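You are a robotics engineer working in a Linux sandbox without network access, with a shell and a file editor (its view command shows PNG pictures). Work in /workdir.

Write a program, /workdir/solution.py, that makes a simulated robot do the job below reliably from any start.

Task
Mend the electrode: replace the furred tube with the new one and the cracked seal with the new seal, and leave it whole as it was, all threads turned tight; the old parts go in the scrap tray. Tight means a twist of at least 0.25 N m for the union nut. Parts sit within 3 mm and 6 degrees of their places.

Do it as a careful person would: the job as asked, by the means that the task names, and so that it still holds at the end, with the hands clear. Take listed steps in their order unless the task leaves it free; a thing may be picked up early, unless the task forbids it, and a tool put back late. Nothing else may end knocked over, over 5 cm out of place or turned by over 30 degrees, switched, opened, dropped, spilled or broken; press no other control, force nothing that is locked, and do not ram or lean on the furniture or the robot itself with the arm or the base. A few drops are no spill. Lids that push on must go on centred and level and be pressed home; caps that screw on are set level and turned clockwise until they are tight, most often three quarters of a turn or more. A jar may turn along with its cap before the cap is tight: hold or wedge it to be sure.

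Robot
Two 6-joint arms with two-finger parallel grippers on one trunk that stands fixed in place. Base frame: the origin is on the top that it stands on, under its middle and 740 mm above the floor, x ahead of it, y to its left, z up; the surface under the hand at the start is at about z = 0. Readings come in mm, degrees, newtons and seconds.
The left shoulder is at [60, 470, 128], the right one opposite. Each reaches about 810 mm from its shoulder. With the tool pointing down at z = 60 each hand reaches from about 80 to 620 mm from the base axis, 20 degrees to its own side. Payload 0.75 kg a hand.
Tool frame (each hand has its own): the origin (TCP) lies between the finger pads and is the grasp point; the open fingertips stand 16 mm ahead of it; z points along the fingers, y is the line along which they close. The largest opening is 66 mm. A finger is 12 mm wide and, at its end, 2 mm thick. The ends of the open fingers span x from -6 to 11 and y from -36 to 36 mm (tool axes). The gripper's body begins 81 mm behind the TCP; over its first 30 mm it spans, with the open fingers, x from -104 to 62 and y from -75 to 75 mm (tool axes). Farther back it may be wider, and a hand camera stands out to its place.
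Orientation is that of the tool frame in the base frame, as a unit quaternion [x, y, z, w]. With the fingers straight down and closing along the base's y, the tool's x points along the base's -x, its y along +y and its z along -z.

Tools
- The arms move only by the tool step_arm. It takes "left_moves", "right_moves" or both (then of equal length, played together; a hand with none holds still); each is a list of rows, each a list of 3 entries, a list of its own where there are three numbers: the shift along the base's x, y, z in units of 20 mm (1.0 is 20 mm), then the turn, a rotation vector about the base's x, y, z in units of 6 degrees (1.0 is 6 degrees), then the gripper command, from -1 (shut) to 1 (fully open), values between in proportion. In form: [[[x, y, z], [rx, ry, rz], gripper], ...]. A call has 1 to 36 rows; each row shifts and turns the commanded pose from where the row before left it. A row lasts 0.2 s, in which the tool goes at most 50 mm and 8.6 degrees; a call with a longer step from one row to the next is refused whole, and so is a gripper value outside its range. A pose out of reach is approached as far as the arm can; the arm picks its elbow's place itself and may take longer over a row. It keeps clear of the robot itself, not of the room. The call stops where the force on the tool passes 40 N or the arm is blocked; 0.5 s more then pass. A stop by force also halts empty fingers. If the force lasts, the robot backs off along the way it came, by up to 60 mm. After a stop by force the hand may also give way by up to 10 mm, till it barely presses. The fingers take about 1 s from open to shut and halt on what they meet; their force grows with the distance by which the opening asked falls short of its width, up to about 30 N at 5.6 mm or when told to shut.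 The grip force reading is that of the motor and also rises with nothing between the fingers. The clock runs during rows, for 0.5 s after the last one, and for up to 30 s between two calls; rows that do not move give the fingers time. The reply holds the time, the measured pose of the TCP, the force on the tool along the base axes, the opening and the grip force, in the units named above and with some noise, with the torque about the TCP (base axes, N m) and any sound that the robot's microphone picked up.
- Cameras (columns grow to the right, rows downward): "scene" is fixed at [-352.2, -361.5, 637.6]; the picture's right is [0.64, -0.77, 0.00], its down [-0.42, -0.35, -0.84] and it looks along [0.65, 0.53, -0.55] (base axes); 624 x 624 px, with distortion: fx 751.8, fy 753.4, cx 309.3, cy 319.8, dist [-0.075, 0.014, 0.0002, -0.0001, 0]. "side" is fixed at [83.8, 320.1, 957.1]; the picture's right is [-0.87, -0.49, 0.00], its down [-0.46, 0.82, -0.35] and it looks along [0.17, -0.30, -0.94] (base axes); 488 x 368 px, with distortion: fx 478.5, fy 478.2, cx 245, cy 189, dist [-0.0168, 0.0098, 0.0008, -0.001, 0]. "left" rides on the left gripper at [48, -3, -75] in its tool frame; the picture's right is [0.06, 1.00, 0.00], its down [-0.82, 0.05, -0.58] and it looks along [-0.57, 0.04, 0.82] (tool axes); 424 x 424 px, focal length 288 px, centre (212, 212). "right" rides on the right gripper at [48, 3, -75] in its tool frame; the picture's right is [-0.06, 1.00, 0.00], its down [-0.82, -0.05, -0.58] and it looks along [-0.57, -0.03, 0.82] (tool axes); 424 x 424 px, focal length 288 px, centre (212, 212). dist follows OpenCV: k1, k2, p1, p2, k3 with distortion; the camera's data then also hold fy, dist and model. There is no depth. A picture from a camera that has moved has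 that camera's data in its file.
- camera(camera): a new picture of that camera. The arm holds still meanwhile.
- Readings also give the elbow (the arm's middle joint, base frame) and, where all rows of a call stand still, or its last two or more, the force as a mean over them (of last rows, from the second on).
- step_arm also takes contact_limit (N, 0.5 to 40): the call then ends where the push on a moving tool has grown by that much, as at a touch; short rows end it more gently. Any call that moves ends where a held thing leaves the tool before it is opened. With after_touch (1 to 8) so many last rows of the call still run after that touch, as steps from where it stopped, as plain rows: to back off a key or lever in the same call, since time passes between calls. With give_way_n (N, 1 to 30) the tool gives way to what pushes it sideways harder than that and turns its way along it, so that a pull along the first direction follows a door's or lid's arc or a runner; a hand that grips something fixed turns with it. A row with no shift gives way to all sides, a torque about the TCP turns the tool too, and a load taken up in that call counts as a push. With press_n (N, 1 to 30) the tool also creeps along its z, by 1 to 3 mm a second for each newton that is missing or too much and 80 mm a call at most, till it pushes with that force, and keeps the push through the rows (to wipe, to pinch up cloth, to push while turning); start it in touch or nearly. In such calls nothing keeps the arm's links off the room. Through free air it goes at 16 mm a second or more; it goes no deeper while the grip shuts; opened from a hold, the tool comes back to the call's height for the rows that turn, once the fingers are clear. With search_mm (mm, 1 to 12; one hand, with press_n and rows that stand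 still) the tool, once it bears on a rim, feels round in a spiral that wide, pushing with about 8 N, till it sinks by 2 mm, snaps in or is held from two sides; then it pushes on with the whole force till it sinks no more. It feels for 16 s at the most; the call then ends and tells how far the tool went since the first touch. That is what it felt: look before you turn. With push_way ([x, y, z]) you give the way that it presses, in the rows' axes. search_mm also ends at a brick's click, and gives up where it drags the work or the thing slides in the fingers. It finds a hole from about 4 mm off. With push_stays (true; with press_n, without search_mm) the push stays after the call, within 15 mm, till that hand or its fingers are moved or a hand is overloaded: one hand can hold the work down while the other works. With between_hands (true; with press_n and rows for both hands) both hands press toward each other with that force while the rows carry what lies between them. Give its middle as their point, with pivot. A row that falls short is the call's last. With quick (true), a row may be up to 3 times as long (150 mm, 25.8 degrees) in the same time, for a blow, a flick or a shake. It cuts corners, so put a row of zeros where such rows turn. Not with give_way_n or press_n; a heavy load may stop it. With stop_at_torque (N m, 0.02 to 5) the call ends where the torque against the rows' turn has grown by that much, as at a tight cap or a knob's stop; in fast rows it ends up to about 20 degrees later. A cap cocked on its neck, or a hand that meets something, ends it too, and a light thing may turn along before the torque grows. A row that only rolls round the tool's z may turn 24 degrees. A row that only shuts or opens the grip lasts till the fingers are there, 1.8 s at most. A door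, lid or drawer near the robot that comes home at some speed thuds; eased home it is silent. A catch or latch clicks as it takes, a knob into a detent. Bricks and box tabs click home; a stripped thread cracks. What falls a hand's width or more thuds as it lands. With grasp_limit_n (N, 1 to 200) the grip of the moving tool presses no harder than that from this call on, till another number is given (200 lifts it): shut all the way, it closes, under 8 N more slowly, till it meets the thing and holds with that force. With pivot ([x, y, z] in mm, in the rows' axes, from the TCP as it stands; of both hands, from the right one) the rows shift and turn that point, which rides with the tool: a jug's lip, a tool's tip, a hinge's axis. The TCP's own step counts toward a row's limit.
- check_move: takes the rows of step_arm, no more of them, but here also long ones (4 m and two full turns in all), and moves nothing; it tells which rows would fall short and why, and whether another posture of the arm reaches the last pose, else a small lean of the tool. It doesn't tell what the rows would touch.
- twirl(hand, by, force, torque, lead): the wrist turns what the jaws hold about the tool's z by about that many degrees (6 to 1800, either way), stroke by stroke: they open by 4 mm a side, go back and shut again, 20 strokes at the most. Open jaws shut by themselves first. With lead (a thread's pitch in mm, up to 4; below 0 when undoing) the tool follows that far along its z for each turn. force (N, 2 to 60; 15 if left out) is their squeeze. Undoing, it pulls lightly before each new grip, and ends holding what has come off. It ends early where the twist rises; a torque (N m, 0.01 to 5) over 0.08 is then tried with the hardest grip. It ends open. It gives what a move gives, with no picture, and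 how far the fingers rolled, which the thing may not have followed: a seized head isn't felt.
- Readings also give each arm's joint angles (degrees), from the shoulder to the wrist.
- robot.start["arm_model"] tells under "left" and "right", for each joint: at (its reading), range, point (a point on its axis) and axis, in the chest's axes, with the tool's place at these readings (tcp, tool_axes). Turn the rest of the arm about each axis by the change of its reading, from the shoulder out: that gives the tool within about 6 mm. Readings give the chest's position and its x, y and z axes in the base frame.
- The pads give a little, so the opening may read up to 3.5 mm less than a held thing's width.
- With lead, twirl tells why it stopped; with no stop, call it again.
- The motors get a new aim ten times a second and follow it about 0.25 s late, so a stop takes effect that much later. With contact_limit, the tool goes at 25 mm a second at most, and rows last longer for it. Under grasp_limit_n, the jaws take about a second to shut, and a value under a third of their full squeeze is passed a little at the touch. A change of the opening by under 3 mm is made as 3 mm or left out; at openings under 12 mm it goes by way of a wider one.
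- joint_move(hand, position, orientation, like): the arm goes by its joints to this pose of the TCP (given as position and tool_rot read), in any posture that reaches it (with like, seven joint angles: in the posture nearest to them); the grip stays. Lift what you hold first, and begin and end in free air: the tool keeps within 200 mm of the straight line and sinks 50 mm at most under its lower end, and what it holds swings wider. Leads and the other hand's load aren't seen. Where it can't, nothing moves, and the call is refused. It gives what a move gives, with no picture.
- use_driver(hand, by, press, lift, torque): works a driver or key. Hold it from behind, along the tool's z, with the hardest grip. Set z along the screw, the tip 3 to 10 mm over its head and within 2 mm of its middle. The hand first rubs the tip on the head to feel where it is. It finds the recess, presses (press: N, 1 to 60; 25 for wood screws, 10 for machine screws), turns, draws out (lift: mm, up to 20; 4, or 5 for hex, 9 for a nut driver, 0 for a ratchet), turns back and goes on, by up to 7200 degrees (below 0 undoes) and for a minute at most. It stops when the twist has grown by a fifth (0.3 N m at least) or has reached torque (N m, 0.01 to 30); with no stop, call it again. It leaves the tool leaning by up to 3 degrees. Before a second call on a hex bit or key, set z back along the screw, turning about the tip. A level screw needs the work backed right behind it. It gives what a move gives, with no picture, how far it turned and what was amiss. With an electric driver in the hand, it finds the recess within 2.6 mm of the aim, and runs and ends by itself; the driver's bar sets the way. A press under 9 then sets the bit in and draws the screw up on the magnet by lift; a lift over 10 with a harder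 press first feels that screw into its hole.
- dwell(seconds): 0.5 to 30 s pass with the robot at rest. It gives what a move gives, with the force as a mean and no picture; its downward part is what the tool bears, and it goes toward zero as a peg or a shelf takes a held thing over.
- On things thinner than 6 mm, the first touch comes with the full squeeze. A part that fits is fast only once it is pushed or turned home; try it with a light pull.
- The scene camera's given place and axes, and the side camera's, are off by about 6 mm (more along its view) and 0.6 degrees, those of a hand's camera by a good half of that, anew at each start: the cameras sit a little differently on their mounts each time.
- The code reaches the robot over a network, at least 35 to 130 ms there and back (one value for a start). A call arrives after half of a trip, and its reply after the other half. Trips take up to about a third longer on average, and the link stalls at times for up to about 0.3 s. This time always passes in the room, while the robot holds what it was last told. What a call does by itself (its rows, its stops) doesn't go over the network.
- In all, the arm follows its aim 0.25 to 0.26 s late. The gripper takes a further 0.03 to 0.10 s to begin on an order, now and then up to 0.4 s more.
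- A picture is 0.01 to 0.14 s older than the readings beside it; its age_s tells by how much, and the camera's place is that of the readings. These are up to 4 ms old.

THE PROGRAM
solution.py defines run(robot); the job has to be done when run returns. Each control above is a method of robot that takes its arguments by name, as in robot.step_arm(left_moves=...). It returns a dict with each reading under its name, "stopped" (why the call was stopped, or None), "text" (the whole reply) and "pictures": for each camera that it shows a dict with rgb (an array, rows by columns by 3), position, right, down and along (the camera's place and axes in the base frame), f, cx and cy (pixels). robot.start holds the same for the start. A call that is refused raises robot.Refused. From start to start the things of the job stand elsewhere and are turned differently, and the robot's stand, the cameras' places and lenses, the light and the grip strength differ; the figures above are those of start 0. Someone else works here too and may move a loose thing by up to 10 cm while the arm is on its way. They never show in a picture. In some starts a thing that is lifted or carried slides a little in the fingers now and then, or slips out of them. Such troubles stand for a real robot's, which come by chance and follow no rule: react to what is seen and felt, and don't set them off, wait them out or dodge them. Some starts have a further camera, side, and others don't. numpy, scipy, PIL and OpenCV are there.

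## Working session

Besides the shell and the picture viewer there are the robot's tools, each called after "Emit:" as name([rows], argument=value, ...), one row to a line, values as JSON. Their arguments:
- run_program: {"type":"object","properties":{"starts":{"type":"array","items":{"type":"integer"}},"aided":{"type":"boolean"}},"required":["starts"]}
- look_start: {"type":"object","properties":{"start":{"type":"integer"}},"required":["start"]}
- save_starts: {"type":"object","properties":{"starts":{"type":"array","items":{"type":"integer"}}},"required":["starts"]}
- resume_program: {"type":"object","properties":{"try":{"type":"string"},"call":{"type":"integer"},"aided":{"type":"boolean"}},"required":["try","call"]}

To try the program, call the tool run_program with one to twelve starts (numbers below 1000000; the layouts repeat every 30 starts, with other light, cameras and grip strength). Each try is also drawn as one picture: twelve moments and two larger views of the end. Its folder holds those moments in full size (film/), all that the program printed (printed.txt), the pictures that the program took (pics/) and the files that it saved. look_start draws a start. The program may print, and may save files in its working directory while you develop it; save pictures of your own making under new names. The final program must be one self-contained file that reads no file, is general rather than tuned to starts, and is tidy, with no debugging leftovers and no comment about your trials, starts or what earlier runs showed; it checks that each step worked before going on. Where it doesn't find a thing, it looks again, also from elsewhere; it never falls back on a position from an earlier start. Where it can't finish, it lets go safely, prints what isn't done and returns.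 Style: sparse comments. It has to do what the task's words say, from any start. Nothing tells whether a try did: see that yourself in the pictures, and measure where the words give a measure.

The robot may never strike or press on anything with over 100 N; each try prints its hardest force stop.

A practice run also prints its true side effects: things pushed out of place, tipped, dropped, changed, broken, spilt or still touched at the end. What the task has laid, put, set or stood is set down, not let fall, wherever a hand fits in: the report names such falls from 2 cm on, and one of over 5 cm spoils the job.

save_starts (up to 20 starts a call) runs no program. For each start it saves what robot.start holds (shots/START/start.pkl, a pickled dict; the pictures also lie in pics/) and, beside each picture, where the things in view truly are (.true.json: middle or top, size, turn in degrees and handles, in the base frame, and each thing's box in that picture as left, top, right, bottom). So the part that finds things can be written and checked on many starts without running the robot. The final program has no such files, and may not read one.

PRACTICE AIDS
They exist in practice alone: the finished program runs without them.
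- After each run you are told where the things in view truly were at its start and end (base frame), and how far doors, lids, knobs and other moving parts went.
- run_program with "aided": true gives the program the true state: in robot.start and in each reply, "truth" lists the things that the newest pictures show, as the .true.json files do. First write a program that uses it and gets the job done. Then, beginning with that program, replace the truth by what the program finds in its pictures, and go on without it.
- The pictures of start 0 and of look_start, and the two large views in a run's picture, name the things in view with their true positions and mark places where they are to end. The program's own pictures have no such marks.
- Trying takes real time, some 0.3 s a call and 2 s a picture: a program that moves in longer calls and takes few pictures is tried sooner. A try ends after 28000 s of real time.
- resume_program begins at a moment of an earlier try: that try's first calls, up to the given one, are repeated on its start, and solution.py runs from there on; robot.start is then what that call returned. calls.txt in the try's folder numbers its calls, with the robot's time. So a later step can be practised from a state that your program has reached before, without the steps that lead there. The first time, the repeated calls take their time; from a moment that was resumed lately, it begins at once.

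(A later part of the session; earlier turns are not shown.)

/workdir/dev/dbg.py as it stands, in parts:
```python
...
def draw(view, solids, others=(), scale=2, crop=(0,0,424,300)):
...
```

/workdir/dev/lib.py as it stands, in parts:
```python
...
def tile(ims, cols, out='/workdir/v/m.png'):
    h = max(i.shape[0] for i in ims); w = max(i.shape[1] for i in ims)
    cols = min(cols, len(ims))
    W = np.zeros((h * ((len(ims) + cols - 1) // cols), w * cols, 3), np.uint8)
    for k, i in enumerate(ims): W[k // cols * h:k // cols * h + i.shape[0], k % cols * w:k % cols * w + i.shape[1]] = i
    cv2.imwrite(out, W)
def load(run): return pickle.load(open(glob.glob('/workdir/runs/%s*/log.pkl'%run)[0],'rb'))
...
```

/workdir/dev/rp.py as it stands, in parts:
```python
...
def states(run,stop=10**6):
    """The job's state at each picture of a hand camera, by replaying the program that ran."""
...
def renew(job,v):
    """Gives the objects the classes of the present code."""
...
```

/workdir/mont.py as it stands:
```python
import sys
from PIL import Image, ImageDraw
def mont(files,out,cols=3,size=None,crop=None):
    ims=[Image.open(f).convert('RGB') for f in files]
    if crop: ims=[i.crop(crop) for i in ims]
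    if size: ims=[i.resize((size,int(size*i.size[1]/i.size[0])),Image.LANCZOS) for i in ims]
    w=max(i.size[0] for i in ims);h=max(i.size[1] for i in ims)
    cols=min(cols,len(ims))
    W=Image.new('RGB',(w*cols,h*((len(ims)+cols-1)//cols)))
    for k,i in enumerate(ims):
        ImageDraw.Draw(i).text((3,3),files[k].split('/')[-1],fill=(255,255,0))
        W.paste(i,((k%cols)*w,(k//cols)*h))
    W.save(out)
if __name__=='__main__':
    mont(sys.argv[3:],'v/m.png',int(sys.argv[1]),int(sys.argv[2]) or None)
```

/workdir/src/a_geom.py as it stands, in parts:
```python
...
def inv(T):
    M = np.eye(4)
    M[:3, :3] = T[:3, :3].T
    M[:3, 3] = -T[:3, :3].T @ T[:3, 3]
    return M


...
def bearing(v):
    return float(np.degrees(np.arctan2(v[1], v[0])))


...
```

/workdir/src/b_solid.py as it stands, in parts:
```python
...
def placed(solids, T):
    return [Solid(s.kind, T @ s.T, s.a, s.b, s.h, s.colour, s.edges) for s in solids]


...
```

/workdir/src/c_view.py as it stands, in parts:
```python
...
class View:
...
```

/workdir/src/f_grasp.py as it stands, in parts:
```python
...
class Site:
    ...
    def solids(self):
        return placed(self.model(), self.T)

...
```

Emit:
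run_program(starts=[1,63,66,67,72,74,75,76,77,78,80,82], aided=true)

```text
start 1: the program ran to its end; ended at 400 s after 314 calls; force stops 0; side effects: none; picture: runs/026_start1/film.png
truly, at the start (base frame, mm): new tube middle [140.0, -12.0, 49.0], turned -90.0 degrees; new seal middle [147.0, -51.0, 14.0], turned -93.0 degrees; electrode shank middle [160.0, 150.0, 113.0], turned -90.0 degrees; spatter guard middle [160.0, 150.0, 122.0], turned -90.0 degrees; union nut middle [160.0, 150.0, 91.0], turned -90.0 degrees; electrode tip middle [160.0, 150.0, 162.0], turned -90.0 degrees; scrap tray top [270.0, -50.0, 4.0], turned -90.0 degrees; leaflet middle [483.0, 190.0, 133.0], turned -89.0 degrees; electrode holder middle [160.0, 150.0, 43.0], turned -90.0 degrees
truly, at the end (base frame, mm): new tube middle [160.0, 150.0, 83.0], turned -85.0 degrees; new seal middle [160.0, 150.0, 85.0], turned -71.0 degrees; electrode shank middle [160.0, 150.0, 113.0], turned -84.0 degrees; spatter guard middle [160.0, 151.0, 121.0], turned -126.0 degrees; union nut middle [160.0, 150.0, 90.0], turned -126.0 degrees; electrode tip middle [160.0, 150.0, 162.0], turned -84.0 degrees; furred tube middle [251.0, -53.0, 9.0], turned -160.0 degrees; cracked seal middle [282.0, -34.0, 7.0], turned -84.0 degrees; scrap tray top [271.0, -55.0, 4.0], turned -90.0 degrees; electrode holder middle [160.0, 150.0, 43.0], turned -89.0 degrees; leaflet middle [483.0, 190.0, 133.0], turned -89.0 degrees; scrap tray middle [271.0, -55.0, 13.0], turned -90.0 degrees
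done

start 63: the program ran to its end; ended at 403 s after 308 calls; force stops 0; side effects: none; picture: runs/026_start63/film.png
truly, at the start (base frame, mm): new tube middle [140.0, -112.0, 49.0], turned -90.0 degrees; new seal middle [140.0, -162.0, 17.0], turned -90.0 degrees; electrode shank middle [160.0, 50.0, 113.0], turned -90.0 degrees; spatter guard middle [160.0, 50.0, 122.0], turned -90.0 degrees; union nut middle [160.0, 50.0, 91.0], turned -90.0 degrees; electrode tip middle [160.0, 50.0, 162.0], turned -90.0 degrees; scrap tray top [270.0, -150.0, 4.0], turned -90.0 degrees; electrode holder middle [160.0, 50.0, 43.0], turned -90.0 degrees; scrap tray middle [270.0, -150.0, 13.0], turned -90.0 degrees; leaflet middle [491.0, 120.0, 133.0], turned -101.0 degrees
truly, at the end (base frame, mm): new tube middle [160.0, 51.0, 83.0], turned -88.0 degrees; new seal middle [160.0, 51.0, 85.0], turned -102.0 degrees; electrode shank middle [160.0, 50.0, 113.0], turned -88.0 degrees; spatter guard middle [160.0, 50.0, 121.0], turned -135.0 degrees; union nut middle [160.0, 51.0, 90.0], turned -135.0 degrees; electrode tip middle [160.0, 50.0, 162.0], turned -88.0 degrees; furred tube middle [258.0, -148.0, 9.0], turned -20.0 degrees; cracked seal middle [288.0, -123.0, 11.0], turned -110.0 degrees; scrap tray top [273.0, -141.0, 4.0], turned -90.0 degrees; scrap tray middle [273.0, -141.0, 13.0], turned -90.0 degrees; leaflet middle [491.0, 120.0, 133.0], turned -101.0 degrees; electrode holder middle [160.0, 51.0, 43.0], turned -90.0 degrees
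done

start 66: the program ran to its end; ended at 409 s after 309 calls; force stops 0; side effects: none; picture: runs/026_start66/film.png
truly, at the start (base frame, mm): new tube middle [90.0, -62.0, 49.0], turned -90.0 degrees; new seal middle [90.0, -112.0, 17.0], turned -90.0 degrees; electrode shank middle [110.0, 100.0, 113.0], turned -90.0 degrees; spatter guard middle [110.0, 100.0, 122.0], turned -90.0 degrees; union nut middle [110.0, 100.0, 91.0], turned -90.0 degrees; electrode tip middle [110.0, 100.0, 162.0], turned -90.0 degrees; scrap tray top [220.0, -100.0, 4.0], turned -90.0 degrees; leaflet middle [462.0, 26.0, 133.0], turned -87.0 degrees; electrode holder middle [110.0, 100.0, 43.0], turned -90.0 degrees; scrap tray middle [220.0, -100.0, 13.0], turned -90.0 degrees
truly, at the end (base frame, mm): new tube middle [110.0, 100.0, 83.0], turned -95.0 degrees; new seal middle [110.0, 100.0, 85.0], turned -87.0 degrees; electrode shank middle [110.0, 100.0, 113.0], turned -93.0 degrees; spatter guard middle [110.0, 99.0, 121.0], turned -134.0 degrees; union nut middle [110.0, 100.0, 90.0], turned -135.0 degrees; electrode tip middle [110.0, 100.0, 162.0], turned -93.0 degrees; furred tube middle [202.0, -102.0, 9.0], turned 17.0 degrees; cracked seal middle [227.0, -84.0, 7.0], turned -80.0 degrees; scrap tray top [218.0, -105.0, 4.0], turned -89.0 degrees; electrode holder middle [110.0, 100.0, 43.0], turned -91.0 degrees; scrap tray middle [218.0, -105.0, 13.0], turned -89.0 degrees; leaflet middle [462.0, 26.0, 133.0], turned -87.0 degrees
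done

start 67: the program ran to its end; ended at 390 s after 296 calls; force stops 0; side effects: none; picture: runs/026_start67/film.png
truly, at the start (base frame, mm): new tube middle [240.0, -112.0, 49.0], turned -90.0 degrees; new seal middle [240.0, -162.0, 17.0], turned -90.0 degrees; electrode shank middle [260.0, 50.0, 113.0], turned -90.0 degrees; spatter guard middle [260.0, 50.0, 122.0], turned -90.0 degrees; union nut middle [260.0, 50.0, 91.0], turned -90.0 degrees; electrode tip middle [260.0, 50.0, 162.0], turned -90.0 degrees; scrap tray top [370.0, -150.0, 4.0], turned -90.0 degrees; electrode holder middle [260.0, 50.0, 43.0], turned -90.0 degrees; scrap tray middle [370.0, -150.0, 13.0], turned -90.0 degrees; leaflet middle [600.0, 12.0, 133.0], turned -82.0 degrees
truly, at the end (base frame, mm): new tube middle [260.0, 50.0, 83.0], turned -87.0 degrees; new seal middle [260.0, 50.0, 85.0], turned -81.0 degrees; electrode shank middle [260.0, 50.0, 113.0], turned -90.0 degrees; spatter guard middle [260.0, 50.0, 121.0], turned -133.0 degrees; union nut middle [260.0, 50.0, 90.0], turned -132.0 degrees; electrode tip middle [260.0, 50.0, 162.0], turned -90.0 degrees; furred tube middle [392.0, -148.0, 8.0], turned 158.0 degrees; cracked seal middle [363.0, -160.0, 7.0], turned -112.0 degrees; scrap tray top [373.0, -147.0, 4.0], turned -90.0 degrees; scrap tray middle [373.0, -147.0, 13.0], turned -90.0 degrees; electrode holder middle [260.0, 50.0, 43.0], turned -90.0 degrees
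done

start 72: the program ran to its end; ended at 409 s after 304 calls; force stops 0; side effects: none; picture: runs/026_start72/film.png
truly, at the start (base frame, mm): new tube middle [190.0, -112.0, 49.0], turned -90.0 degrees; new seal middle [190.0, -162.0, 17.0], turned -90.0 degrees; electrode shank middle [210.0, 50.0, 113.0], turned -90.0 degrees; spatter guard middle [210.0, 50.0, 122.0], turned -90.0 degrees; union nut middle [210.0, 50.0, 91.0], turned -90.0 degrees; electrode tip middle [210.0, 50.0, 162.0], turned -90.0 degrees; scrap tray top [320.0, -150.0, 4.0], turned -90.0 degrees; electrode holder middle [210.0, 50.0, 43.0], turned -90.0 degrees; scrap tray middle [320.0, -150.0, 13.0], turned -90.0 degrees; leaflet middle [554.0, 122.0, 133.0], turned -100.0 degrees
truly, at the end (base frame, mm): new tube middle [210.0, 50.0, 83.0], turned -89.0 degrees; new seal middle [210.0, 50.0, 85.0], turned -82.0 degrees; electrode shank middle [210.0, 50.0, 113.0], turned -89.0 degrees; spatter guard middle [210.0, 50.0, 121.0], turned -134.0 degrees; union nut middle [210.0, 50.0, 90.0], turned -134.0 degrees; electrode tip middle [210.0, 50.0, 162.0], turned -89.0 degrees; furred tube middle [310.0, -157.0, 8.0], turned -27.0 degrees; cracked seal middle [335.0, -133.0, 12.0], turned -115.0 degrees; scrap tray top [324.0, -147.0, 4.0], turned -90.0 degrees; scrap tray middle [324.0, -147.0, 13.0], turned -90.0 degrees; electrode holder middle [210.0, 50.0, 43.0], turned -90.0 degrees; leaflet middle [554.0, 122.0, 133.0], turned -100.0 degrees
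done

start 74: the program ran to its end; ended at 445 s after 333 calls; force stops 0; side effects: none; picture: runs/026_start74/film.png
truly, at the start (base frame, mm): new tube middle [240.0, -162.0, 49.0], turned -90.0 degrees; new seal middle [242.0, -209.0, 17.0], turned -93.0 degrees; electrode shank middle [260.0, 0.0, 113.0], turned -90.0 degrees; spatter guard middle [260.0, 0.0, 122.0], turned -90.0 degrees; union nut middle [260.0, 0.0, 91.0], turned -90.0 degrees; electrode tip middle [260.0, 0.0, 162.0], turned -90.0 degrees; scrap tray top [370.0, -200.0, 4.0], turned -90.0 degrees; electrode holder middle [260.0, 0.0, 43.0], turned -90.0 degrees; scrap tray middle [370.0, -200.0, 13.0], turned -90.0 degrees; leaflet middle [593.0, -52.0, 133.0], turned -105.0 degrees
truly, at the end (base frame, mm): new tube middle [260.0, 0.0, 83.0], turned -66.0 degrees; new seal middle [260.0, 0.0, 85.0], turned -81.0 degrees; electrode shank middle [260.0, 0.0, 113.0], turned -89.0 degrees; spatter guard middle [260.0, 0.0, 121.0], turned -129.0 degrees; union nut middle [260.0, 0.0, 90.0], turned -129.0 degrees; electrode tip middle [260.0, 0.0, 162.0], turned -89.0 degrees; furred tube middle [356.0, -199.0, 9.0], turned -19.0 degrees; cracked seal middle [386.0, -214.0, 7.0], turned -118.0 degrees; scrap tray top [372.0, -197.0, 4.0], turned -90.0 degrees; scrap tray middle [372.0, -197.0, 13.0], turned -90.0 degrees; electrode holder middle [260.0, 0.0, 43.0], turned -90.0 degrees
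done

start 75: the program ran to its end; ended at 416 s after 309 calls; force stops 0; side effects: none; picture: runs/026_start75/film.png
truly, at the start (base frame, mm): new tube middle [240.0, -62.0, 49.0], turned -90.0 degrees; new seal middle [240.0, -112.0, 17.0], turned -90.0 degrees; electrode shank middle [260.0, 100.0, 113.0], turned -90.0 degrees; spatter guard middle [260.0, 100.0, 122.0], turned -90.0 degrees; union nut middle [260.0, 100.0, 91.0], turned -90.0 degrees; electrode tip middle [260.0, 100.0, 162.0], turned -90.0 degrees; scrap tray top [370.0, -100.0, 4.0], turned -90.0 degrees; electrode holder middle [260.0, 100.0, 43.0], turned -90.0 degrees; scrap tray middle [370.0, -100.0, 13.0], turned -90.0 degrees; leaflet middle [504.0, 216.0, 133.0], turned -96.0 degrees
truly, at the end (base frame, mm): new tube middle [260.0, 100.0, 83.0], turned -78.0 degrees; new seal middle [260.0, 100.0, 85.0], turned -66.0 degrees; electrode shank middle [260.0, 100.0, 113.0], turned -91.0 degrees; spatter guard middle [260.0, 100.0, 121.0], turned -131.0 degrees; union nut middle [260.0, 100.0, 90.0], turned -131.0 degrees; electrode tip middle [260.0, 100.0, 162.0], turned -91.0 degrees; furred tube middle [350.0, -101.0, 9.0], turned -21.0 degrees; cracked seal middle [396.0, -69.0, 7.0], turned -91.0 degrees; scrap tray top [376.0, -99.0, 4.0], turned -91.0 degrees; leaflet middle [504.0, 216.0, 133.0], turned -96.0 degrees; electrode holder middle [260.0, 100.0, 43.0], turned -90.0 degrees; scrap tray middle [376.0, -99.0, 13.0], turned -91.0 degrees
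done

start 76: the program ran to its end; ended at 407 s after 308 calls; force stops 0; side effects: none; picture: runs/026_start76/film.png
truly, at the start (base frame, mm): new tube middle [240.0, -112.0, 49.0], turned -90.0 degrees; new seal middle [240.0, -162.0, 17.0], turned -90.0 degrees; electrode shank middle [260.0, 50.0, 113.0], turned -90.0 degrees; spatter guard middle [260.0, 50.0, 122.0], turned -90.0 degrees; union nut middle [260.0, 50.0, 91.0], turned -90.0 degrees; electrode tip middle [260.0, 50.0, 162.0], turned -90.0 degrees; scrap tray top [370.0, -150.0, 4.0], turned -90.0 degrees; electrode holder middle [260.0, 50.0, 43.0], turned -90.0 degrees; scrap tray middle [370.0, -150.0, 13.0], turned -90.0 degrees; leaflet middle [531.0, 202.0, 133.0], turned -77.0 degrees
truly, at the end (base frame, mm): new tube middle [260.0, 51.0, 83.0], turned -108.0 degrees; new seal middle [260.0, 51.0, 85.0], turned -78.0 degrees; electrode shank middle [260.0, 50.0, 113.0], turned -89.0 degrees; spatter guard middle [260.0, 51.0, 121.0], turned -129.0 degrees; union nut middle [260.0, 50.0, 90.0], turned -128.0 degrees; electrode tip middle [260.0, 50.0, 162.0], turned -89.0 degrees; furred tube middle [359.0, -152.0, 9.0], turned -22.0 degrees; cracked seal middle [386.0, -169.0, 7.0], turned -117.0 degrees; scrap tray top [373.0, -146.0, 4.0], turned -90.0 degrees; leaflet middle [531.0, 202.0, 133.0], turned -77.0 degrees; scrap tray middle [373.0, -146.0, 13.0], turned -90.0 degrees; electrode holder middle [260.0, 50.0, 43.0], turned -90.0 degrees
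done

start 77: the program ran to its end; ended at 420 s after 308 calls; force stops 0; side effects: none; picture: runs/026_start77/film.png
truly, at the start (base frame, mm): new tube middle [290.0, -12.0, 49.0], turned -90.0 degrees; new seal middle [290.0, -62.0, 17.0], turned -90.0 degrees; electrode shank middle [310.0, 150.0, 113.0], turned -90.0 degrees; spatter guard middle [310.0, 150.0, 122.0], turned -90.0 degrees; union nut middle [310.0, 150.0, 91.0], turned -90.0 degrees; electrode tip middle [310.0, 150.0, 162.0], turned -90.0 degrees; scrap tray top [420.0, -50.0, 4.0], turned -90.0 degrees; electrode holder middle [310.0, 150.0, 43.0], turned -90.0 degrees; scrap tray middle [420.0, -50.0, 13.0], turned -90.0 degrees; leaflet middle [645.0, 103.0, 133.0], turned -84.0 degrees
truly, at the end (base frame, mm): new tube middle [310.0, 150.0, 83.0], turned -74.0 degrees; new seal middle [311.0, 150.0, 85.0], turned -90.0 degrees; electrode shank middle [310.0, 150.0, 113.0], turned -90.0 degrees; spatter guard middle [310.0, 150.0, 121.0], turned -139.0 degrees; union nut middle [310.0, 150.0, 90.0], turned -138.0 degrees; electrode tip middle [310.0, 150.0, 162.0], turned -90.0 degrees; furred tube middle [412.0, -49.0, 9.0], turned -159.0 degrees; cracked seal middle [439.0, -31.0, 7.0], turned -91.0 degrees; scrap tray top [421.0, -53.0, 4.0], turned -90.0 degrees; electrode holder middle [310.0, 150.0, 43.0], turned -91.0 degrees
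done

start 78: the program ran to its end; ended at 398 s after 306 calls; force stops 0; side effects: none; picture: runs/026_start78/film.png
truly, at the start (base frame, mm): new tube middle [240.0, -162.0, 49.0], turned -90.0 degrees; new seal middle [240.0, -212.0, 17.0], turned -90.0 degrees; electrode shank middle [260.0, 0.0, 113.0], turned -90.0 degrees; spatter guard middle [260.0, 0.0, 122.0], turned -90.0 degrees; union nut middle [260.0, 0.0, 91.0], turned -90.0 degrees; electrode tip middle [260.0, 0.0, 162.0], turned -90.0 degrees; scrap tray top [370.0, -200.0, 4.0], turned -90.0 degrees; electrode holder middle [260.0, 0.0, 43.0], turned -90.0 degrees; scrap tray middle [370.0, -200.0, 13.0], turned -90.0 degrees; leaflet middle [606.0, 8.0, 133.0], turned -79.0 degrees
truly, at the end (base frame, mm): new tube middle [260.0, 0.0, 83.0], turned -86.0 degrees; new seal middle [260.0, 0.0, 85.0], turned -84.0 degrees; electrode shank middle [260.0, 0.0, 113.0], turned -90.0 degrees; spatter guard middle [260.0, 0.0, 121.0], turned -134.0 degrees; union nut middle [260.0, 0.0, 90.0], turned -134.0 degrees; electrode tip middle [260.0, 0.0, 162.0], turned -90.0 degrees; furred tube middle [353.0, -199.0, 8.0], turned -22.0 degrees; cracked seal middle [379.0, -212.0, 7.0], turned -117.0 degrees; scrap tray top [372.0, -197.0, 4.0], turned -90.0 degrees; scrap tray middle [372.0, -197.0, 13.0], turned -90.0 degrees; electrode holder middle [260.0, 0.0, 43.0], turned -90.0 degrees
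done

start 80: the program ran to its end; ended at 403 s after 307 calls; force stops 0; side effects: none; picture: runs/026_start80/film.png
truly, at the start (base frame, mm): new tube middle [140.0, -12.0, 49.0], turned -90.0 degrees; new seal middle [140.0, -62.0, 17.0], turned -90.0 degrees; electrode shank middle [160.0, 150.0, 113.0], turned -90.0 degrees; spatter guard middle [160.0, 150.0, 122.0], turned -90.0 degrees; union nut middle [160.0, 150.0, 91.0], turned -90.0 degrees; electrode tip middle [160.0, 150.0, 162.0], turned -90.0 degrees; scrap tray top [270.0, -50.0, 4.0], turned -90.0 degrees; leaflet middle [502.0, 93.0, 133.0], turned -101.0 degrees; electrode holder middle [160.0, 150.0, 43.0], turned -90.0 degrees
truly, at the end (base frame, mm): new tube middle [160.0, 150.0, 83.0], turned -86.0 degrees; new seal middle [161.0, 150.0, 85.0], turned -83.0 degrees; electrode shank middle [247.0, 275.0, 53.0], turned -59.0 degrees; spatter guard middle [247.0, 274.0, 62.0], turned 92.0 degrees; union nut middle [248.0, 275.0, 31.0], turned 93.0 degrees; electrode tip middle [247.0, 274.0, 102.0], turned -59.0 degrees; furred tube middle [276.0, -61.0, 8.0], turned -168.0 degrees; cracked seal middle [260.0, -36.0, 13.0], turned -78.0 degrees; scrap tray top [271.0, -54.0, 4.0], turned -90.0 degrees; electrode holder middle [160.0, 150.0, 43.0], turned -90.0 degrees; leaflet middle [502.0, 93.0, 133.0], turned -101.0 degrees; scrap tray middle [271.0, -54.0, 13.0], turned -90.0 degrees
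^^^^^^^^^^^^
  File "solution.py", line 943, in spot
    raise Trouble(f'the {part.name} is not where it was')
<run_path>.Trouble: the head is not where it was

start 82: the program ran to its end; ended at 468 s after 352 calls; force stops 0; side effects: none; picture: runs/026_start82/film.png
truly, at the start (base frame, mm): new tube middle [240.0, -62.0, 49.0], turned -90.0 degrees; new seal middle [240.0, -112.0, 17.0], turned -90.0 degrees; electrode shank middle [260.0, 100.0, 113.0], turned -90.0 degrees; spatter guard middle [260.0, 100.0, 122.0], turned -90.0 degrees; union nut middle [260.0, 100.0, 91.0], turned -90.0 degrees; electrode tip middle [260.0, 100.0, 162.0], turned -90.0 degrees; scrap tray top [370.0, -100.0, 4.0], turned -90.0 degrees; electrode holder middle [260.0, 100.0, 43.0], turned -90.0 degrees; scrap tray middle [370.0, -100.0, 13.0], turned -90.0 degrees; leaflet middle [534.0, 219.0, 133.0], turned -104.0 degrees
truly, at the end (base frame, mm): new tube middle [260.0, 100.0, 83.0], turned -73.0 degrees; new seal middle [260.0, 100.0, 85.0], turned -65.0 degrees; electrode shank middle [260.0, 100.0, 113.0], turned -97.0 degrees; spatter guard middle [260.0, 100.0, 122.0], turned -137.0 degrees; union nut middle [260.0, 100.0, 91.0], turned -136.0 degrees; electrode tip middle [260.0, 100.0, 162.0], turned -97.0 degrees; furred tube middle [353.0, -103.0, 9.0], turned -23.0 degrees; cracked seal middle [382.0, -114.0, 7.0], turned -114.0 degrees; scrap tray top [371.0, -98.0, 4.0], turned -90.0 degrees; electrode holder middle [260.0, 100.0, 43.0], turned -91.0 degrees; leaflet middle [534.0, 219.0, 133.0], turned -104.0 degrees; scrap tray middle [371.0, -98.0, 13.0], turned -90.0 degrees
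done
```

```bash
cd /workdir && cat > sm.sh <<'E'
#!/bin/bash
for d in /workdir/runs/$1_*; do echo "--- $(basename $d) $(grep amiss $d/notes.txt | awk '{printf "a%s ",$3}') $(grep -E '^[0-9]+ nut' $d/notes.txt | awk '{printf "n%s ",$3}') $(grep '=====' $d/notes.txt | grep -v note | tail -1 | cut -d' ' -f3)"; grep -v '^ ' $d/notes.txt | grep -E "HEARD|MOVED|STOP.*(force|left the|block)|Error|lost|SEARCH|RETRY${2:+|$2}" | cut -c1-${3:-130} | head -12; done
E
./sm.sh 026; grep -E "sight rest|spot head|lost" runs/026_start80/notes.txt | cut -c1-110
```

```text
--- 026_start1 a1.16  n6.78 n6.89 n6.55 n-0.26  stand_back
144 lost [(0.35, 59.07457871805887), (0.35, 59.4160222620311), (0.36, 63.1102647335097), (0.4, 68.69801816530139), (0.39, 70.62584
144 RETRY lost sight of the stand tube[140, -12, 49] t0 seal[147, -51, 14] t19 shank[249, 383, 53] t0 guard[249, 383, 62] t0 nut[2
--- 026_start63 a0.62  n6.62 n6.62 n6.92 n-0.24  stand_back
--- 026_start66 a0.58  n6.82 n6.92 n6.75 n-0.09  stand_back
261 SEARCH [-1.81, -3.3, 68.17] ['the left tool went since the first touch: [-2.5, 0.6, -16.7]', 'stopped in row 3 (left hand): it
--- 026_start67 a0.74  n6.96 n7.06 n6.96 n-0.01  stand_back
--- 026_start72 a0.4  n6.65 n7.02 n7.17 n-0.19  stand_back
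--- 026_start74 a0.64  n6.82 n7.26 n7.11 n-0.12  stand_back
165 SEARCH [4.65, 8.81, 52.51] ['the right tool went since the first touch: [2.3, 3.8, -6.5]'] tube[264, 6, 100] t5
245 lost [(0.97, 19.445640729447348), (0.97, 19.445640729447348)]
247 lost [(0.94, 22.467026519906916), (0.94, 22.467026519906916)]
258 lost [(0.98, 22.48471886964135), (0.98, 22.48471886964135)]
264 lost [(0.99, 21.845294727615197), (0.99, 21.845294727615197)]
--- 026_start75 a0.67  n6.91 n6.37 n6.86 n-0.15  stand_back
--- 026_start76 a0.73  n6.67 n7.06 n7.0 n-0.3  stand_back
--- 026_start77 a0.66  n6.98 n6.78 n6.94 n-0.19  stand_back
--- 026_start78 a1.04  n6.97 n6.99 n7.12 n0.12  stand_back
--- 026_start80 a0.87  n6.61 n7.04  return_head
72 lost [(0.48, 24.0), (0.5, 25.0)]
77 SEARCH [8.8, -5.8, 21.28] ['the left tool went since the first touch: [4.9, -1.5, -3.5]'] shank[249, 287, 62] t8
79 lost [(0.66, 19.0), (0.62, 18.0)]
116 SEARCH [5.69, -6.54, 22.02] ['the left tool went since the first touch: [2.6, -4.8, -3.1]'] shank[252, 284, 61] t10
118 lost [(0.79, 19.75026795615659), (0.79, 19.75026795615659)]
126 lost [(0.32, 3.8800110448522416), (0.72, 13.0)]
130 SEARCH [1.97, -8.25, 27.4] ['the left tool went since the first touch: [-1.0, -4.8, -0.3]'] shank[247, 280, 60] t7
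130 RETRY the head does not go into the rest tube[140, -12, 49] t0 seal[140, -62, 17] t0 shank[247, 280, 60] t7 guard[247, 278, 69
137 lost [(0.13, 1.4800846654957136), (0.0, 0)]
139 lost [(0.0, 0), (0.0, 0)]
142 lost [(0.0, 0), (0.0, 0)]
152 lost [(0.0, 0), (0.0, 0)]
--- 026_start82 a0.43  n6.64 n7.11 n6.95 n7.01 n-0.13  stand_back
65 MOVED electrode tip [261.0, 101.0, 179.0] -> [260.0, 100.0, 162.0] 1 hands [259.0, 94.8, 232.3] [256.2, -332.4, 322.5]
66 STOP step_arm stopped in row 1 (left hand): the held thing left the tool; the commanded pose is now the measured one
66 RETRY stopped in row 1 (left hand): the held thing left the tool; the commanded pose is now the measured one tube[240, -62, 49]
191 SEARCH [6.08, -9.65, 46.93] ['the left tool went since the first touch: [5.0, -3.9, -12.8]', 'stopped in row 3 (left hand): it
9 sight rest 12 0.46 137.86 [-2.19, 2.91, -9.84, 2.62, 2.0, 0.05]  tube[140, -12, 49] t0 seal[140, -62, 17] t0
13 sight rest g 0.5 47.35 [3.6, -6.66, -3.16, 2.61, 1.98, -0.0]  tube[140, -12, 49] t0 seal[140, -62, 17] t0 n
68 sight rest g 0.63 29.49 [5.29, -3.77, -0.43, 2.61, 1.99, 0.04] [3.66, -3.86, 66.88] shank[246, 286, 109] t6
70 sight rest g 0.59 28.73 [1.23, -6.39, 5.26, 2.62, 2.0, 0.02] [-5.23, -1.39, 37.33] shank[242, 289, 74] t6
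72 lost [(0.48, 24.0), (0.5, 25.0)]
79 lost [(0.66, 19.0), (0.62, 18.0)]
90 sight rest g 0.69 27.0 [-3.07, -6.56, 6.4, 2.62, 2.01, 0.03] [-5.01, -0.59, 31.51] shank[244, 288, 66] t5
101 sight rest g 0.84 25.1 [-2.59, -6.27, 7.37, 2.62, 2.0, 0.04] [0.76, 1.15, 32.94] shank[249, 289, 67] t6
112 sight rest g 0.91 31.0 [-3.9, -6.93, 4.98, 2.62, 2.01, 0.03] [-0.46, 0.83, 28.03] shank[248, 290, 63] t5
118 lost [(0.79, 19.75026795615659), (0.79, 19.75026795615659)]
126 lost [(0.32, 3.8800110448522416), (0.72, 13.0)]
137 lost [(0.13, 1.4800846654957136), (0.0, 0)]
139 lost [(0.0, 0), (0.0, 0)]
142 lost [(0.0, 0), (0.0, 0)]
152 lost [(0.0, 0), (0.0, 0)]
152 spot head 0.86 125.1 [-4.42, -5.68, 6.55] 3.26 tube[140, -12, 49] t0 seal[140, -62, 17] t0 nut[248, 275, 3
286 lost [(0.14, 6.911493913252377), (0.82, 19.577184675946725)]
286 spot head 0.08 10.41 [0.2, 0.4, 24.48] 0.85 tube[160, 150, 83] t0 seal[161, 150, 85] t0 nut[248, 275, 31] 
293 lost [(0.21, 7.6612717181649534), (0.81, 14.50621919627772)]
293 spot head 0.1 12.63 [0.29, 0.43, 24.73] 0.7 tube[160, 150, 83] t0 seal[161, 150, 85] t0 nut[248, 275, 31] 
300 lost [(0.18, 6.886065213614268), (0.8, 16.0)]
300 spot head 0.08 9.84 [0.06, -0.14, 5.63] 0.21 tube[160, 150, 83] t0 seal[161, 150, 85] t0 nut[248, 275, 31]
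307 lost [(0.15, 4.883954900497472), (0.86, 13.815504706689097)]
307 spot head 0.09 10.95 [0.19, -0.07, 11.48] 0.34 tube[160, 150, 83] t0 seal[161, 150, 85] t0 nut[248, 275, 3
```

```bash
cd /workdir && grep -E "find" runs/026_start80/notes.txt | cut -c1-60 | tr '\n' ';'; for s in 74 82; do sed -n '/===== fit_tube/,/===== fit_seal/p' runs/026_start$s/notes.txt | sed 's/ seal\[[^]]*\] t[0-9]*//; s/ nut\[[^]]*\] t[0-9]*//' | cut -c1-135 | sed -n '5,24p'; done; python mont.py 3 424 $(ls runs/026_start80/fit_0009* | sed -n '1p;6p;12p') $(ls runs/026_start1/fit_0144* | sed -n '1p;7p') $(ls runs/026_start80/fit_0013* | head -1)
```

```text
6 find holder 0.85;6 find stand 0.8;6 find tray 0.86;6 find rest 0.77;140 sight stand 2 0.94 163.33 [7.65, 6.33, -0.28, -0.39, -1.28, -0.5]  tube[240, -162, 49] t0
145 took new tube 7.8 20.0 [-0.63, -0.74, -0.55, 0.62, -0.32, 0.1] tube[240, -162, 49] t0
151 held 1 0.99 [-0.26, 0.05, -0.79, -0.03, -0.4, 0.0]
151 sight holder 2 0.87 218.89 [8.0, 4.61, 0.17, -1.1, -1.74, -1.07] [-0.06, 0.18, 100.01] tube[260, 0, 142] t0
153 held 1 0.99 [-0.0, -0.02, -0.3, 0.01, -0.26, -0.0]
153 sight holder 2 0.86 216.77 [7.82, 4.89, -0.08, -1.04, -1.78, -1.03] [-0.33, 1.17, 94.73] tube[260, 1, 136] t0
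154 held 1 0.98 [0.02, 0.02, -0.11, -0.01, -0.03, 0.0]
154 sight holder 2 0.84 209.36 [7.95, 4.44, -0.53, -0.98, -1.76, -0.96] [-0.27, 0.78, 94.4] tube[260, 0, 136] t0
156 held 1 0.97 [-0.01, 0.0, -0.22, -0.0, -0.11, 0.0]
156 sight holder 2 0.87 218.36 [7.84, 4.69, -0.26, -1.0, -1.74, -0.83] [0.37, 1.6, 67.51] tube[261, 2, 109] t0
159 held 1 0.95 [0.05, -0.02, 0.14, 0.01, 0.14, -0.0]
159 sight holder 2 0.84 213.52 [7.8, 4.87, 0.07, -1.11, -1.83, -0.85] [0.34, -0.14, 70.42] tube[261, 0, 112] t1
160 lower [1.43, 1.71, 65.58] 0.29 [6.3, 14.2, 3.4] tube[262, 2, 107] t0
161 lower [1.19, 2.31, 60.87] 0.27 [6.2, 11.7, 3.0] tube[262, 2, 102] t0
162 lower [1.41, 3.19, 59.14] 0.7 [6.3, 14.4, 9.3] tube[262, 2, 101] t0
163 lower [1.53, 3.27, 59.04] 0.8 [5.5, 13.5, 14.3] tube[262, 2, 100] t0
164 lower [2.25, 4.54, 58.82] 1.27 [3.9, 8.1, 16.7] tube[262, 3, 101] t1
165 SEARCH [4.65, 8.81, 52.51] ['the right tool went since the first touch: [2.3, 3.8, -6.5]'] tube[264, 6, 100] t5
167 held 12 0.75 [1.95, 0.36, -6.3, -0.37, 2.71, -0.01]
167 sight holder 2 0.85 208.18 [8.16, 4.91, -0.09, -1.3, -1.72, -0.67] [-2.09, -7.54, 63.93] tube[260, -5, 106] t3
168 sight stand 2 0.82 145.5 [0.67, 2.47, -3.28, 0.91, 0.44, 0.13]  tube[240, -62, 49] t0
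171 took new tube 7.9 15.1 [-0.53, 2.24, -1.85, -0.23, -0.03, 0.04] tube[240, -62, 49] t1
177 held 1 0.93 [0.05, 0.09, 0.03, -0.14, -0.19, 0.0]
177 sight holder 2 0.9 190.44 [-0.96, 1.85, -3.41, 0.7, 0.54, -0.03] [0.47, 1.13, 102.06] tube[261, 101, 143] t1
179 held 1 0.94 [0.03, -0.02, -0.04, 0.03, -0.02, -0.0]
179 sight holder 2 0.79 159.82 [-0.6, 1.68, -2.11, 0.71, 0.62, 0.18] [0.0, -2.07, 97.57] tube[260, 98, 138] t0
181 held 1 0.92 [-0.01, 0.01, 0.1, 0.0, 0.04, 0.0]
181 sight holder 2 0.84 169.21 [-0.46, 1.76, -2.33, 0.77, 0.74, 0.03] [0.72, -1.04, 93.66] tube[260, 99, 135] t0
183 held 1 0.88 [0.0, 0.03, -0.5, -0.04, -0.25, 0.0]
183 sight holder 2 0.82 176.14 [-0.08, 1.79, -2.11, 0.93, 0.81, 0.25] [-0.91, 0.57, 70.88] tube[259, 100, 112] t0
185 held 1 0.89 [0.02, -0.07, -0.29, 0.07, -0.14, -0.0]
185 sight holder 2 0.78 165.35 [-0.47, 1.6, -2.17, 0.91, 0.68, 0.26] [-0.12, -0.08, 70.7] tube[260, 99, 111] t0
186 lower [-0.09, -1.01, 66.51] 0.08 [1.1, -1.6, 5.8] tube[260, 99, 107] t0
187 lower [0.28, -1.08, 63.9] 0.21 [2.7, -5.0, 4.9] tube[260, 99, 105] t0
188 lower [0.02, -2.53, 59.99] 0.35 [1.5, -0.4, 5.9] tube[260, 97, 101] t0
189 lower [0.45, -3.19, 59.98] 0.42 [2.2, -4.7, 11.2] tube[261, 97, 101] t1
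190 lower [1.46, -5.12, 59.84] 1.09 [4.2, -9.0, 16.0] tube[261, 96, 101] t2
191 STOP step_arm stopped in row 3 (left hand): it sank and bears again, or is held from two sides; the commanded pose is now the measu
191 SEARCH [6.08, -9.65, 46.93] ['the left tool went since the first touch: [5.0, -3.9, -12.8]', 'stopped in row 3 (left hand): it sank
193 held 1 0.79 [6.62, -0.44, -2.21, 0.27, 5.09, -0.01]
```

View /workdir/v/m.png

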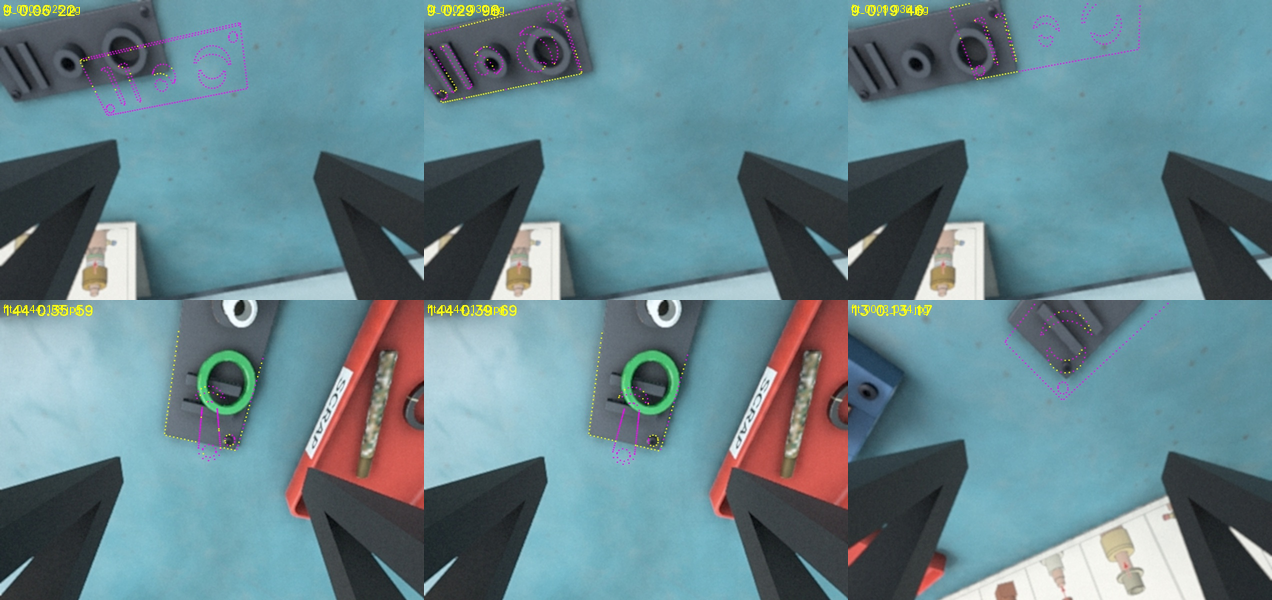

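```bash
cd /workdir/dev && cat > t_g.py <<'E'
from rp import *
np.set_printoptions(precision=1,suppress=True,linewidth=250)
ims=[]
for run,c,name in (('026_start80',9,'rest'),('026_start1',141,'stand')):
    S,ns=states(run,c+3); print(sorted(S))
    c=[k for k in S if k<=c][-1]
    job,v=renew(*S[c]); site=getattr(job,name); print(site.T[:3,3],bearing(site.T[:3,0]))
    ims.append(cv2.resize(draw(v,placed(site.solids(),inv(v.T)),crop=None),(624,624)))
    log=load(run)
    for n,kw,r in log[:8]:
        if n=='camera' and kw['camera'] in('scene',):
            w=View(r['pictures'][kw['camera']]); ims.append(draw(w,placed(site.solids(),inv(w.T)),scale=1,crop=None))
tile(ims,2)
E
python t_g.py 2>&1 | tail -4; grep -E "find|sight stand" ../runs/026_start1/notes.txt | cut -c1-80 | head -8
```

```text
[2, 4, 9]
[277.3 409.7   0. ] -0.18765330416689707
[2, 4, 9, 12, 15, 17, 19, 49, 53, 56, 58, 68, 70, 78, 88, 91, 93, 103, 107, 119, 122, 124, 131, 139, 141, 144]
[132.2 -29.1   0. ] -0.4045149025369911
6 find holder 0.72
6 find stand 0.77
6 find tray 0.8
6 find rest 0.27
6 find rest 0.88
141 sight stand 12 0.55 160.04 [4.7, 3.29, -2.64, 2.54, -3.86, -1.87]  tube[140,
151 sight stand 12 0.86 130.39 [4.65, -0.19, -6.47, -0.29, -3.86, -1.78]  tube[1
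155 sight stand 2 0.85 172.95 [4.68, 0.2, -4.68, -0.04, -3.86, -1.99]  tube[140,
```

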